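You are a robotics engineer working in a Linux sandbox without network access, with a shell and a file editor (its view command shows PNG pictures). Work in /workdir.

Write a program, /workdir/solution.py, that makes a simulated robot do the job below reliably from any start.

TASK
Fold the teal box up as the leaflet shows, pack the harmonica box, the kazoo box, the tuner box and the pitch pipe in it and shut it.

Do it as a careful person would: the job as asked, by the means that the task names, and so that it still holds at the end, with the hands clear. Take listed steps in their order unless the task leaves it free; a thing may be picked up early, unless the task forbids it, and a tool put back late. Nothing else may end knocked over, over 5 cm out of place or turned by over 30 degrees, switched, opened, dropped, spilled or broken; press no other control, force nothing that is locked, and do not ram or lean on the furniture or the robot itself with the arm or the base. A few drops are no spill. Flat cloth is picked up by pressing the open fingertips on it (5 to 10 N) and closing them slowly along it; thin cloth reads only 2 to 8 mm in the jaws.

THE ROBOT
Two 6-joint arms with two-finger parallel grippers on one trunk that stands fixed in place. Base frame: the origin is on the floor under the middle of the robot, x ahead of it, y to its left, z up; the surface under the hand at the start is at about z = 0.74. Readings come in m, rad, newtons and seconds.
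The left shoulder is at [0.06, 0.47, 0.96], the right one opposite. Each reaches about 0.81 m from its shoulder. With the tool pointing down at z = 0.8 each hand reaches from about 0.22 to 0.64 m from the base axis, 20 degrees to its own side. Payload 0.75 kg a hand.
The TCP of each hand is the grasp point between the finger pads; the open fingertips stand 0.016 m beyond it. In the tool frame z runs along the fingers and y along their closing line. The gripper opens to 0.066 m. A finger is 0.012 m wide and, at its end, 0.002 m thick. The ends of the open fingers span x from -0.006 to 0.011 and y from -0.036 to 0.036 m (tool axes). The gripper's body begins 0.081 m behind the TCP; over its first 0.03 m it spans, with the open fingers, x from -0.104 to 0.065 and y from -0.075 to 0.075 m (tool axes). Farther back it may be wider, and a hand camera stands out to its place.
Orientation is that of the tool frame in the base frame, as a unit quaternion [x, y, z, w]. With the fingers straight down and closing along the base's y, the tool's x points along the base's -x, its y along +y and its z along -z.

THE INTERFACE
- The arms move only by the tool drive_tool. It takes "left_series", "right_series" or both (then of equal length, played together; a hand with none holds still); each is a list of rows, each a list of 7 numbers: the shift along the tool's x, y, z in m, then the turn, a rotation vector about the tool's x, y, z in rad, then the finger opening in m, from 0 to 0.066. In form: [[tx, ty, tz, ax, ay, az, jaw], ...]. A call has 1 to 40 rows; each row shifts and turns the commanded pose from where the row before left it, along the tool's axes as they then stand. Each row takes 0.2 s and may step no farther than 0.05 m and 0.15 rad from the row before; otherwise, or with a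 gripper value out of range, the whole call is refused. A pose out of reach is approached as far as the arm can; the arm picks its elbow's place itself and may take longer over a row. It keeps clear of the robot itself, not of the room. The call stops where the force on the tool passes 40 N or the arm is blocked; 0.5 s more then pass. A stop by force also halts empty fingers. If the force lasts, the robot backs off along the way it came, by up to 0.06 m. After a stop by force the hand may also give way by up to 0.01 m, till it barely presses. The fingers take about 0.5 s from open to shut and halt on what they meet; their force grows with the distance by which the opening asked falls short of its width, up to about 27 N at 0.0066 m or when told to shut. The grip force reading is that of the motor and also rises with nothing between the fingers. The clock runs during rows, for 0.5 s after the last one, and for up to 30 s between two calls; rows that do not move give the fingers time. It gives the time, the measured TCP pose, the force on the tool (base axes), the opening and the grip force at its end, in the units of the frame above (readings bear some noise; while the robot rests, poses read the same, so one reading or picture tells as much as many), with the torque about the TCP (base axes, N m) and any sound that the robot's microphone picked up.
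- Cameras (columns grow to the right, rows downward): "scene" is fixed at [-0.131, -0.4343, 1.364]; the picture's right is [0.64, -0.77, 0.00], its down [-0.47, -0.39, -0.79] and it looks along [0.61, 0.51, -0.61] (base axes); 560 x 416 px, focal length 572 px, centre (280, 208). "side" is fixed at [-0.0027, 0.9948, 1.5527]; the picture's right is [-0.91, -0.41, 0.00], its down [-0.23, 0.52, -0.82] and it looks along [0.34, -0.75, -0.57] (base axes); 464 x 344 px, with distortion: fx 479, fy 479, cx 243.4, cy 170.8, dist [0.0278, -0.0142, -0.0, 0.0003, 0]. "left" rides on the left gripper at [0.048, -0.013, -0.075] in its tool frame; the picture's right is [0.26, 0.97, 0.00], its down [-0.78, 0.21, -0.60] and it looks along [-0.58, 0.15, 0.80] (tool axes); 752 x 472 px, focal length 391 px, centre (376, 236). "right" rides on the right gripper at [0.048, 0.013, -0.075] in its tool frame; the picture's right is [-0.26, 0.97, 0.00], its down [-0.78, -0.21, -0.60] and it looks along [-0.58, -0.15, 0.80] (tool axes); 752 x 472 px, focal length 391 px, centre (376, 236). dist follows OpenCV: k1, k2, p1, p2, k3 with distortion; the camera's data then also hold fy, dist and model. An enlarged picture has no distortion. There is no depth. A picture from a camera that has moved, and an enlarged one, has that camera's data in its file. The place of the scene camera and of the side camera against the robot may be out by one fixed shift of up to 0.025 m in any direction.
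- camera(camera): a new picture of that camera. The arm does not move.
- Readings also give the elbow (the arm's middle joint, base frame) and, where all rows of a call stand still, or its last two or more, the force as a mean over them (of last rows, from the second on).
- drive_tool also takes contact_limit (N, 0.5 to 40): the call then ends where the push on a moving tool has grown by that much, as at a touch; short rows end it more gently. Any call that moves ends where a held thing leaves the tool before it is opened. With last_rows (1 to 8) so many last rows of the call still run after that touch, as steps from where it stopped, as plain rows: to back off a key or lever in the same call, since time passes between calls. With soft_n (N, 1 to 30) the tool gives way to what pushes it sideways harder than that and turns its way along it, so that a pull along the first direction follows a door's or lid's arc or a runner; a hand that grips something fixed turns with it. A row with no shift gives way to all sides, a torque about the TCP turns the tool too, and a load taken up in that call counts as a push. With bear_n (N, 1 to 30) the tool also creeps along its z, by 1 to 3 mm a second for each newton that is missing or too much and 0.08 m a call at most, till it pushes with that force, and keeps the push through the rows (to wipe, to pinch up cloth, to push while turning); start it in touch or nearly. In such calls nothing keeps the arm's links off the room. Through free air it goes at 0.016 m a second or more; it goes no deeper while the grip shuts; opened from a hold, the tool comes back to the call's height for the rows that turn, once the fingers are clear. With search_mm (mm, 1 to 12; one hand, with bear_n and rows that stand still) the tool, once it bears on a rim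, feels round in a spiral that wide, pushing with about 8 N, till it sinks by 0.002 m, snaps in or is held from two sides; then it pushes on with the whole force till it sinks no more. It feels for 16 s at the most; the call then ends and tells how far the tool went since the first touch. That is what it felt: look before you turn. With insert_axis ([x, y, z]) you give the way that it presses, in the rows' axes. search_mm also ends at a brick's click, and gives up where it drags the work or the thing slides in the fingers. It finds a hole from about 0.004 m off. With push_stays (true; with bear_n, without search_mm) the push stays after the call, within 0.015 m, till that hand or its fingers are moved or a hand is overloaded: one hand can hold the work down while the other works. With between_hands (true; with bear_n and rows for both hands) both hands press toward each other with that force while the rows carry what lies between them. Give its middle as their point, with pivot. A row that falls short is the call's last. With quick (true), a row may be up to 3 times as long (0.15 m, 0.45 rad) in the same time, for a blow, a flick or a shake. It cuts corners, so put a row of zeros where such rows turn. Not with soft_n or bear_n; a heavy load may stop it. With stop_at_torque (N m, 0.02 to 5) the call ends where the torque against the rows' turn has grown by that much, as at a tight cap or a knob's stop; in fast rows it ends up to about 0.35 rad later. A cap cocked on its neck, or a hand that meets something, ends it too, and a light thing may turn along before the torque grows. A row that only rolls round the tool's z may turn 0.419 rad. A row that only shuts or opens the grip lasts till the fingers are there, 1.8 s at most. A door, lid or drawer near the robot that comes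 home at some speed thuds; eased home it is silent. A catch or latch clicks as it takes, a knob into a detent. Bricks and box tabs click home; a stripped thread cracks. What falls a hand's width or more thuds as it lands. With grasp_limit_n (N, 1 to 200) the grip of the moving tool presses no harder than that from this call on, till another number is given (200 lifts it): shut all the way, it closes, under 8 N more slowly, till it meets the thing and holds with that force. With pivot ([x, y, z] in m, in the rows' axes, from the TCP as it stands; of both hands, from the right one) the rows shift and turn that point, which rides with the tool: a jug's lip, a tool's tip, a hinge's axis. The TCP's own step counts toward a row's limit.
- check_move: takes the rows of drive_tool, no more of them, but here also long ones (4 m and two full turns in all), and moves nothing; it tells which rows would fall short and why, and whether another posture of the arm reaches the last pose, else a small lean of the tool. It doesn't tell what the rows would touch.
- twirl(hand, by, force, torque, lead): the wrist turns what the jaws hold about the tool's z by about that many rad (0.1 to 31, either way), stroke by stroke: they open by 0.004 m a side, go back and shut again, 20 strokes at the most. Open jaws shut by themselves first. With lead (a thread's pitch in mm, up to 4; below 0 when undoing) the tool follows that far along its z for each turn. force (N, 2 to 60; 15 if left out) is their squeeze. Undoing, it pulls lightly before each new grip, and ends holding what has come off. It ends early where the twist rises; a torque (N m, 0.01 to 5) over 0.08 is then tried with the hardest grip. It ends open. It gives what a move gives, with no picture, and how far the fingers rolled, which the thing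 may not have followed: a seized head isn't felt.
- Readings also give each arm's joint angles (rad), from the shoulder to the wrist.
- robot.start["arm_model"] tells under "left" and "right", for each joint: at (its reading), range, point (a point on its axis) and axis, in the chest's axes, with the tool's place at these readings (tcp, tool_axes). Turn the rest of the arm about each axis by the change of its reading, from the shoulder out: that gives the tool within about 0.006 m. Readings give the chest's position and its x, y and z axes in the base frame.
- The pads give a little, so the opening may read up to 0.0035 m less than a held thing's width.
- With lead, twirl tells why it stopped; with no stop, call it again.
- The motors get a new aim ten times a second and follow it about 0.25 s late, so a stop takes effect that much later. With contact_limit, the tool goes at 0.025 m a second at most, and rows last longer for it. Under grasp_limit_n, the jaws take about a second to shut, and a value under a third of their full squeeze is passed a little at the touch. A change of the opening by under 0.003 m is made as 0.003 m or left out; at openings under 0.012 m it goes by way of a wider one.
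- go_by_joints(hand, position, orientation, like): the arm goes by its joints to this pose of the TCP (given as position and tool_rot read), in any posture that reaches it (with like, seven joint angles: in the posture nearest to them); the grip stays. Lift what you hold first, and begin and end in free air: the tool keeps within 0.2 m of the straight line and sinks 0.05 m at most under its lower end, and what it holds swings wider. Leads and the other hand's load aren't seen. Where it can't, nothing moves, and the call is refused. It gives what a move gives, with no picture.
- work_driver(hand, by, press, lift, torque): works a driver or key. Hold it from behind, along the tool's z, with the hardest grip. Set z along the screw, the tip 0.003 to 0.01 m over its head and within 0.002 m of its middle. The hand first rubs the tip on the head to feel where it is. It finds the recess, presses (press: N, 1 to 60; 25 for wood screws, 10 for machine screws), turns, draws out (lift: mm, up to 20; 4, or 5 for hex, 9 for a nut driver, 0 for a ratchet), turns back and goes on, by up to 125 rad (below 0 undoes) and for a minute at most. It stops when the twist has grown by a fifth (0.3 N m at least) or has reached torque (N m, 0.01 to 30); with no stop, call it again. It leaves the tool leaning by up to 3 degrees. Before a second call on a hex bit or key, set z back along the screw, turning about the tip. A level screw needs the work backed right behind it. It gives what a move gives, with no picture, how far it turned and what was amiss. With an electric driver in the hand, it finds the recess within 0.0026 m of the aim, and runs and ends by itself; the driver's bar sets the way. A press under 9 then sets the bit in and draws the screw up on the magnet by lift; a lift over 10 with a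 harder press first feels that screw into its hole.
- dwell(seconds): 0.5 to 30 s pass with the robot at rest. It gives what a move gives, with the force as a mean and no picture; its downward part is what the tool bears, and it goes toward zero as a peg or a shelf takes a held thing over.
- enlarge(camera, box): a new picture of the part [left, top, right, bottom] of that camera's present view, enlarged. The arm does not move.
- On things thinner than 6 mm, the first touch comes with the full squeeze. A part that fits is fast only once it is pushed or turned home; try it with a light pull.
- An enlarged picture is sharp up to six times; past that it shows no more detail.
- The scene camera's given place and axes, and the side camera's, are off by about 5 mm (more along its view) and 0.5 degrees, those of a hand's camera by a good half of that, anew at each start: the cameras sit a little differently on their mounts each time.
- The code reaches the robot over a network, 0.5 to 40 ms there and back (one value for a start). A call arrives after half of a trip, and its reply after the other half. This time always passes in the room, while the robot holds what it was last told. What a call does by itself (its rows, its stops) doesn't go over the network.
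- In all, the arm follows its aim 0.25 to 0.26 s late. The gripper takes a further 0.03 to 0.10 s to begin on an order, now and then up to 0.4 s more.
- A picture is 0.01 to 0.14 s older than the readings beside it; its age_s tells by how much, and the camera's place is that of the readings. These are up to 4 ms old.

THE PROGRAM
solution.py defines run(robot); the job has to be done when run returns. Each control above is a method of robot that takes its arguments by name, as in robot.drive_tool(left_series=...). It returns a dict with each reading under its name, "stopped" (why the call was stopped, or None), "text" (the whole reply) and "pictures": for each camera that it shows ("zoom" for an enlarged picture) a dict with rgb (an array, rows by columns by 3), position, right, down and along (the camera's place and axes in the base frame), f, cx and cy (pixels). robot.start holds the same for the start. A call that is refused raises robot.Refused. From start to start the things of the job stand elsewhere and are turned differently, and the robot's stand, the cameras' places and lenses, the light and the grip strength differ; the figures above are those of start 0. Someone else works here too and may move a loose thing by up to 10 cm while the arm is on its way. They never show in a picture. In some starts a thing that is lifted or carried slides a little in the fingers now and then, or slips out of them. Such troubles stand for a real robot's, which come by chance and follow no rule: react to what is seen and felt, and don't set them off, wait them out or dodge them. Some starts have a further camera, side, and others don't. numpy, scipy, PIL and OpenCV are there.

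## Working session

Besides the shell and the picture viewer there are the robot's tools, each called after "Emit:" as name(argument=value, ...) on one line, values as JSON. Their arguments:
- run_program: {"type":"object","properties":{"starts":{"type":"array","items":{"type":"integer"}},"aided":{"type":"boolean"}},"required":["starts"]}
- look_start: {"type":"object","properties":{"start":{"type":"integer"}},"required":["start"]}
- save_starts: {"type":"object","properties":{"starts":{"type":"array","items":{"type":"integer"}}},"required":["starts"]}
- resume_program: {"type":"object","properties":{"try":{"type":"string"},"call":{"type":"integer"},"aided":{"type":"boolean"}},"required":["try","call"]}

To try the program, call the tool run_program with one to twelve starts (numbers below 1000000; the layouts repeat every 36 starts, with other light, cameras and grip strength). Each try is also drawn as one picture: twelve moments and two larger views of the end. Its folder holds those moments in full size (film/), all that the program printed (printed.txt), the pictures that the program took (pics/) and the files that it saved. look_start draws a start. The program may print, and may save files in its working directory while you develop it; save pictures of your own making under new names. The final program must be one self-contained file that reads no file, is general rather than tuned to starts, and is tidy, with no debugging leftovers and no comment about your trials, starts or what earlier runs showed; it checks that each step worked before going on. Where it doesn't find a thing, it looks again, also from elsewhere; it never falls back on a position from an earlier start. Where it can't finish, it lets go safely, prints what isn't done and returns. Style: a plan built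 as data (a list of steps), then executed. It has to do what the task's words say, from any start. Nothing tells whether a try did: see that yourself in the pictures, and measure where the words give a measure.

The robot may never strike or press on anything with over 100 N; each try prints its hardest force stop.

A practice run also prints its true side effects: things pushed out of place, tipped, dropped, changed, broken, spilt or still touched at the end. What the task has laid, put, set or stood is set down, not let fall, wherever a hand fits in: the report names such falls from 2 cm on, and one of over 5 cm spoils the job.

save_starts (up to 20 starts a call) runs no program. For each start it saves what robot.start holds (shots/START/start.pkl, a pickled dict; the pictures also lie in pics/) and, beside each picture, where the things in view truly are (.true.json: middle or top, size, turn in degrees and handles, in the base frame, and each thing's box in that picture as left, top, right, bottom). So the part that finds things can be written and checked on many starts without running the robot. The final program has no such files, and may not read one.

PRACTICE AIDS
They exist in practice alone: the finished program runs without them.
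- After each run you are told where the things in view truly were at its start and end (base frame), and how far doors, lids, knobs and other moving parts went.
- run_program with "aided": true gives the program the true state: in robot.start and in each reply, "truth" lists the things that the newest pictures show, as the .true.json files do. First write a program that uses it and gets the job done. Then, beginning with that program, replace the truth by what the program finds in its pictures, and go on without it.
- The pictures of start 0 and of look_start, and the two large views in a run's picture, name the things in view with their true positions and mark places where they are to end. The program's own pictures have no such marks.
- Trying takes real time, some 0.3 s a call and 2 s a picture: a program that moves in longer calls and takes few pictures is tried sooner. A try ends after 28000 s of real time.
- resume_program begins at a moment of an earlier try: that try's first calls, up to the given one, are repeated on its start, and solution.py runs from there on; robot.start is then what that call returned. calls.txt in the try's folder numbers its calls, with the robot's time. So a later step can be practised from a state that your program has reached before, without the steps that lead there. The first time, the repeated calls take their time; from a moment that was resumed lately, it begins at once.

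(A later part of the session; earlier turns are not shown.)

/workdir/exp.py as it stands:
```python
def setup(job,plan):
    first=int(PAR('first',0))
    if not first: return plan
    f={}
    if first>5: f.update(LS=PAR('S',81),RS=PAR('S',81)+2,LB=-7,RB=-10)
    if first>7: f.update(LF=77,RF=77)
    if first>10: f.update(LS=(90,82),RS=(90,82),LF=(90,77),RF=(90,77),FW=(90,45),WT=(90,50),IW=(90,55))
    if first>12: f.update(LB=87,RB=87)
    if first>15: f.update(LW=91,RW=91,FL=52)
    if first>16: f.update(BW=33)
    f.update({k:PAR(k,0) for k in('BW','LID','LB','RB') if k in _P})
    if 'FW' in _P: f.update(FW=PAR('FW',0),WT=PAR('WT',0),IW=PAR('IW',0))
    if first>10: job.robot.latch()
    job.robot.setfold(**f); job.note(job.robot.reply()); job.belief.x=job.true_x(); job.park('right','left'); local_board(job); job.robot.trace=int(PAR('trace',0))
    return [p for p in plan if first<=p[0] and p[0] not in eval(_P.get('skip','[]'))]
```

```bash
cd /workdir; ls -la; wc -l core.py see.py job.py dev.py exp.py
```

```text
total 536
drwxr-xr-x  7 agent agent  4096 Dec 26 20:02 .
drwxr-xr-x 22 root  root   4096 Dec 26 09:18 ..
-rw-r--r--  1 agent agent   757 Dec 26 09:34 an1.py
-rw-r--r--  1 agent agent  1288 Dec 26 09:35 an2.py
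-rw-r--r--  1 agent agent  3245 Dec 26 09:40 an3.py
-rw-r--r--  1 agent agent   936 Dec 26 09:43 an4.py
-rw-r--r--  1 agent agent  1310 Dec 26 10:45 an5.py
-rw-r--r--  1 agent agent   543 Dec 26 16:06 batch.sh
-rw-r--r--  1 agent agent 12205 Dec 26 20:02 core.py
-rw-r--r--  1 agent agent  6636 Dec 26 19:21 dev.py
-rw-r--r--  1 agent agent  1755 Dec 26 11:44 eartab.py
-rw-r--r--  1 agent agent   848 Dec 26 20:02 exp.py
-rw-r--r--  1 agent agent   848 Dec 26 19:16 exp_local.py
-rw-r--r--  1 agent agent   761 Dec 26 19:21 exp_resume.py
-rw-r--r--  1 agent agent   912 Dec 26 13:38 exp_side.py
-rw-r--r--  1 agent agent  1684 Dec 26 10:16 fake.py
-rw-r--r--  1 agent agent   743 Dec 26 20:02 fr.sh
-rw-r--r--  1 agent agent 54478 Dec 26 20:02 job.py
-rw-r--r--  1 agent agent 42052 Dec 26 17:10 job_047.py
-rw-r--r--  1 agent agent 52813 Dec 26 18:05 job_048.py
-rw-r--r--  1 agent agent   173 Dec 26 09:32 last.sh
-rw-r--r--  1 agent agent   862 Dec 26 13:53 lay.py
-rw-r--r--  1 agent agent   105 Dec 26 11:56 lg.sh
-rw-r--r--  1 agent agent  6239 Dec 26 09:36 lib0.py
-rw-r--r--  1 agent agent 20414 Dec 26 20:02 lsim.py
-rw-r--r--  1 agent agent   142 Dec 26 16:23 mk.sh
-rw-r--r--  1 agent agent   662 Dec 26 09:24 mont.py
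-rw-r--r--  1 agent agent  9848 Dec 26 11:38 old_prim_sweep.py
-rw-r--r--  1 agent agent  1341 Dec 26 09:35 outl.py
-rw-r--r--  1 agent agent   359 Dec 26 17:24 par.sh
drwxr-xr-x  2 agent agent  4096 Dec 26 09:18 pics
-rw-r--r--  1 agent agent 26211 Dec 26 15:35 prim.py
-rw-r--r--  1 agent agent 26211 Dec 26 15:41 prim_043.py
-rw-r--r--  1 agent agent  1092 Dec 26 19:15 pv.py
-rw-r--r--  1 agent agent  1557 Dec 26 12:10 reach.py
-rw-r--r--  1 agent agent  1780 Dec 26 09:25 rect.py
drwxr-xr-x 71 agent agent  4096 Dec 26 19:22 runs
-rw-r--r--  1 agent agent 17557 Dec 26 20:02 see.py
drwxr-xr-x 22 agent agent  4096 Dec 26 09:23 shots
-rw-r--r--  1 agent agent 91724 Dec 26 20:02 solution.py
drwxr-xr-x  3 agent agent  4096 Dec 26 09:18 start0
-rw-r--r--  1 agent agent  1155 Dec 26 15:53 t1.py
-rw-r--r--  1 agent agent  1928 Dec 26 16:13 t2.py
-rw-r--r--  1 agent agent   715 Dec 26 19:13 t3.py
-rw-r--r--  1 agent agent   518 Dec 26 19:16 t4.py
drwxr-xr-x 35 agent agent  4096 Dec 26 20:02 tmp
-rw-r--r--  1 agent agent  1639 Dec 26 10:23 top.py
-rw-r--r--  1 agent agent  3063 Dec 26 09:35 vis0.py
  276 core.py
  353 see.py
 1169 job.py
  101 dev.py
   15 exp.py
 1914 total
```

```bash
cd /workdir; cat core.py
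```

```text
import re

import numpy as np
from scipy.spatial.transform import Rotation as Rot

HANDS = ('left', 'right')
UP = np.array([0.0, 0.0, 1.0])
DOWN = np.diag([-1.0, 1.0, -1.0])
OPEN = 0.066
JOINTS = [0, 1, 3, 4, 5, 6]


def turn(v):
    v = np.asarray(v, float)
    a = np.sqrt(v @ v)
    if a < 1e-12:
        return np.eye(3)
    x, y, z = v / a
    K = np.array([[0, -z, y], [z, 0, -x], [-y, x, 0]])
    return np.eye(3) + np.sin(a) * K + (1 - np.cos(a)) * K @ K


def turn_of(R):
    return Rot.from_matrix(R).as_rotvec()


def unit(v):
    v = np.asarray(v, float)
    return v / np.linalg.norm(v)


def Rx(deg):
    return turn([np.radians(deg), 0, 0])


def Ry(deg):
    return turn([0, np.radians(deg), 0])


def Rz(deg):
    return turn([0, 0, np.radians(deg)])


def halves(row):
    shift, spin = np.array(row[:3]) / 2, np.array(row[3:6]) / 2
    return [[float(x) for x in np.r_[t, spin, row[6]]] for t in (shift, turn(spin).T @ shift)]


class Unreachable(Exception):
    pass


class Arm:
    """Kinematics of one arm, and the aims that bring it to a pose in spite of its friction."""
    GIVE = np.array([6.5, 3.6, 4.2, 15, 15, 50]) / 1000
    MAX_REACH = 0.596

    def __init__(self, name, start):
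        model, chest = start['arm_model'][name], np.array(start['chest position'])
        self.name = name
        self.q0 = np.array(model['at'])[JOINTS]
        self.points = np.array(model['point'])[JOINTS] + chest
        self.axes = np.array([unit(model['axis'][j]) for j in JOINTS])
        self.limits = np.array(model['range'])[JOINTS]
        self.p0 = np.array(model['tcp']) + chest
        self.R0 = Rot.from_matrix(np.array(model['tool_axes']).T).as_matrix()
        self.shoulder = self.points[1]
        elbow = self.chain(np.array([0, self.limits[1, 1] - 0.04, 0, 0, 0, 0]))[3][2] - self.shoulder
        self.lowest_elbow = np.array([np.hypot(*elbow[:2]), elbow[2]])
        self.forearm = np.linalg.norm(self.points[4] - self.points[2])
        self.offset = np.zeros(6)
        self.q = self.q0.copy()
        self.goal = self.q0.copy()
        self.aim = self.fk(self.q0)
        self.sense = np.zeros(6)
        self.trim = np.zeros(6)
        self.push = np.zeros(3)
        self.jaw = self.jaw_sent = OPEN
        self.lost = False

    def chain(self, q):
        R, t, axes, points = np.eye(3), np.zeros(3), [], []
        for axis, point, angle in zip(self.axes, self.points, q - self.q0):
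            axes.append(R @ axis)
            points.append(R @ point + t)
            r = turn(axis * angle)
            t, R = t + R @ (point - r @ point), R @ r
        return R @ self.p0 + t, R @ self.R0, np.array(axes), np.array(points)

    def fk(self, q):
        return self.chain(q)[:2]

    def jacobian(self, q):
        p, R, axes, points = self.chain(q)
        return p, R, np.vstack([np.cross(axes, p - points).T, axes.T])

    def ik(self, p, R, q):
        if np.linalg.norm(p - 0.2 * R[:, 2] - self.shoulder) > self.MAX_REACH:
            raise Unreachable('%s arm: too far' % self.name)
        q = np.array(q, float)
        for _ in range(60):
            p1, R1, J = self.jacobian(q)
            e = np.r_[p - p1, turn_of(R @ R1.T)]
            if np.abs(e).max() < 2e-5:
                if (q < self.limits[:, 0] + 0.04).any() or (q > self.limits[:, 1] - 0.04).any():
                    raise Unreachable('%s arm: joint at its end %s' % (self.name, q.round(2)))
                return q
            d = np.linalg.solve(J.T @ J + 1e-6 * np.eye(6), J.T @ e)
            q += d * min(1, 0.3 / np.abs(d).max())
        raise Unreachable('%s arm: no posture' % self.name)

    def slack(self, wrist):
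        """How much farther than this point the wrist could go."""
        d = wrist - self.shoulder
        d, elbow = np.array([np.hypot(*d[:2]), d[2]]), self.lowest_elbow
        far = self.MAX_REACH - np.hypot(*d)
        return min(far, self.forearm - np.hypot(*(d - elbow))) if d[1] * elbow[0] < elbow[1] * d[0] else far

    def posture(self, p, R):
        """Joint angles for a pose, elbow up and wrist unflipped."""
        d = (p - 0.2 * R[:, 2] - self.shoulder)[:2]
        heading = np.arctan2(d[1], d[0])
        seed = np.array([heading, 0.4, 1.2, 0, 1.5, 0])
        twist = Rot.from_matrix(self.fk(seed)[1].T @ R).as_quat()
        seed[5] = (2 * np.arctan2(twist[2], twist[3]) * np.sign(self.axes[5] @ self.R0[:, 2]) + np.pi) % (2 * np.pi) - np.pi
        return self.ik(p, R, seed) - self.offset

    def pose(self):
        return self.fk(self.q + self.offset)

    def target(self):
        return self.fk(self.goal + self.offset)

    def lag(self, q):
        """Middle and half width of the band in which each joint comes to rest beside its aim."""
        p, R, axes, points = self.chain(q)
        masses = [(0.8, 0.3 * points[1] + 0.7 * points[2]), (0.9, points[3]), (0.7, p - 0.11 * R[:, 2])]
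        load = sum(9.81 * m * np.linalg.norm((c - self.shoulder)[:2]) for m, c in masses)
        half = 0.00205 * load
        return np.array([0, 0.004 + half, 0.008, 0, 0, 0]), np.array([0.002, half, 0.008, 0.003, 0.004, 0.0035])

    def row(self, q, jaw, push):
        """The row that takes the joints on to q while the tool pushes with the force push."""
        self.sense = np.clip(self.sense + (q - self.goal) / 0.002, -1, 1)
        self.goal, self.jaw, self.push = q, jaw, push
        middle, half = self.lag(q)
        torque = self.jacobian(q)[2][:3].T @ push
        sense = self.sense.copy()
        sense[1:3] += (np.sign(torque) - sense)[1:3] * np.clip(-push[2] / 8, 0, 1)
        aim = q - middle + half * sense + self.trim + self.GIVE * torque
        (p0, R0), (p1, R1) = self.aim, self.fk(aim)
        self.aim = p1, R1
        if abs(jaw - self.jaw_sent) >= 0.003 or jaw in (0, OPEN):
            self.jaw_sent = jaw
        return [float(x) for x in np.r_[R0.T @ (p1 - p0), turn_of(R0.T @ R1), self.jaw_sent]]


class Rig:
    def __init__(self, robot):
        self.robot = robot
        self.arm = {h: Arm(h, robot.start) for h in HANDS}
        self.clicks = 0
        self.note(robot.start)

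    def note(self, reply):
        if 'clock' in reply:
            self.last = reply
            self.clicks += sum(line.count('click') for line in reply['text'].splitlines() if line.startswith('heard'))
            for h, arm in self.arm.items():
                arm.q = np.array(reply[h + '_joint angles'])[JOINTS]
        return reply

    def sync(self, hand):
        """Go by the joints to where the hand is, which makes the commanded pose known again."""
        arm = self.arm[hand]
        p, R = arm.fk(arm.q)
        try:
            self.note(self.robot.go_by_joints(hand=hand, position=p.tolist(), orientation=Rot.from_matrix(R).as_quat().tolist(),
                                              like=np.insert(arm.q, 2, 0.0).tolist()))
        except self.robot.Refused:
            arm.goal, arm.lost = arm.q.copy(), True
            return
        arm.aim, arm.goal, arm.trim, arm.push, arm.lost = (p, R), arm.q.copy(), np.zeros(6), np.zeros(3), False

    def path(self, hand, marks, step=0.025):
        """Joint rows through marks, each (position, rotation, jaw, push); None keeps a value."""
        arm = self.arm[hand]
        (p0, R0), jaw0, push0, q, rows = arm.target(), arm.jaw, arm.push, arm.goal, []
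        for mark in marks:
            mark = tuple(mark) + (None,) * (5 - len(mark))
            p, R, jaw, push, pace = (a if m is None else m for m, a in zip(mark, (p0, R0, jaw0, push0, step)))
            p, push, w = np.asarray(p, float), np.asarray(push, float), turn_of(R @ R0.T)
            n = max(1, int(np.ceil(max(np.linalg.norm(p - p0) / pace, np.linalg.norm(w) / min(0.1 if pace < 0.03 else 0.14, pace * 10),
                                       np.linalg.norm(push - push0) / 6))))
            for k in range(n):
                swing = np.abs(arm.ik(p0 + (p - p0) * (k + 1) / n, turn(w * (k + 1) / n) @ R0, q + arm.offset) - arm.offset - q).max()
                for u in np.linspace(k, k + 1, 2 + int(swing / 0.22))[1:] / n:
                    q = arm.ik(p0 + (p - p0) * u, turn(w * u) @ R0, q + arm.offset) - arm.offset
                    rows.append((q, jaw0 + (jaw - jaw0) * u, push0 + (push - push0) * u))
            p0, R0, jaw0, push0 = p, R, jaw, push
        return rows

    def play(self, paths, holding=False, **options):
        """Send rows to the hands; gives the reason if they were stopped."""
        n = max(len(rows) for rows in paths.values())
        done = 0
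        while done < n:
            before = {h: dict(vars(self.arm[h])) for h in paths}
            series, sent = {h + '_series': [] for h in paths}, []
            while done < n and len(sent) < 39:
                rows = {h: self.arm[h].row(*way[min(done, len(way) - 1)]) for h, way in paths.items()}
                long = any(np.linalg.norm(r[:3]) > 0.049 or np.linalg.norm(r[3:6]) > 0.149 for r in rows.values())
                for h, r in rows.items():
                    series[h + '_series'] += halves(r) if long else [r]
                done += 1
                sent += [done] * (1 + long)
            verdict = self.robot.check_move(**series)['text']
            if 'short' in verdict:
                for h in paths:
                    vars(self.arm[h]).update(before[h])
                raise Unreachable(verdict)
            stopped = self.note(self.robot.drive_tool(**series, **options))['stopped']
            if stopped:
                for arm in (self.arm[h] for h in HANDS if h in paths or h + ' hand' in stopped):
                    arm.aim = arm.fk(arm.q - arm.lag(arm.q)[0])
                    arm.goal, arm.trim, arm.push, arm.lost = arm.q.copy(), np.zeros(6), np.zeros(3), True
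                row = re.search(r'in row (\d+)', stopped)
                if holding or 'held thing' not in stopped or not row:
                    return stopped
                done = sent[int(row.group(1)) - 1]

    def move(self, hand, *marks, step=0.025, **options):
        return self.play({hand: self.path(hand, marks, step)}, **options)

    def travel(self, hand, mark, slower=1, **options):
        """Go through free air, joint by joint, to a mark."""
        arm = self.arm[hand]
        if arm.lost:
            self.sync(hand)
        q0, q1 = arm.goal, arm.posture(*mark[:2])
        way = [arm.fk(q0 + (q1 - q0) * u) for u in np.linspace(0, 1, 11)]
        n = 1 + int(10 * max(max(np.linalg.norm(b[0] - a[0]) / 0.035, np.linalg.norm(turn_of(b[1] @ a[1].T)) / 0.11)
                             for a, b in zip(way, way[1:])))
        n = max(n, 1 + int(np.abs(q1 - q0)[1:3].max() / 0.06)) * slower
        floor, rows = min(way[0][0][2], way[-1][0][2]), []
        for u in np.arange(1, n + 1) / n:
            q = q0 + (q1 - q0) * u
            p, R = arm.fk(q)
            rows.append((arm.ik(np.r_[p[:2], floor], R, q) if p[2] < floor - 0.001 else q, mark[2], np.zeros(3)))
        return self.play({hand: rows}, **options)

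    def both(self, left, right, step=0.025):
        return self.play({'left': self.path('left', left, step), 'right': self.path('right', right, step)})

    def freeze(self, hand, push):
        """Leave a hand where it has got to, held there mostly by the friction of its joints."""
        arm = self.arm[hand]
        arm.goal, arm.sense, arm.trim = arm.q.copy(), np.zeros(6), np.zeros(6)
        self.play({hand: [(arm.goal, arm.jaw, -push * UP)]})

    def settle(self, hand, tolerance=0.0012, tries=4):
        """Trim the aim till the free hand stands where it was sent."""
        arm = self.arm[hand]
        goal = arm.goal.copy()
        for _ in range(tries):
            miss = arm.target()[0] - arm.pose()[0]
            if np.linalg.norm(miss) < tolerance:
                break
            d = goal - arm.q
            d[:3] = np.linalg.solve(arm.jacobian(arm.q)[2][:3, :3], miss)
            d[3:] = 0
            middle, half = arm.lag(goal)
            onward = np.where(np.abs(d) > 0.0012, np.sign(d), arm.sense)
            arm.trim = np.clip(arm.trim + np.where(onward * arm.sense > 0, 0.9, 0.6) * d, -0.02, 0.02)
            arm.sense = onward
            self.play({hand: [(goal, arm.jaw, arm.push)]})
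```

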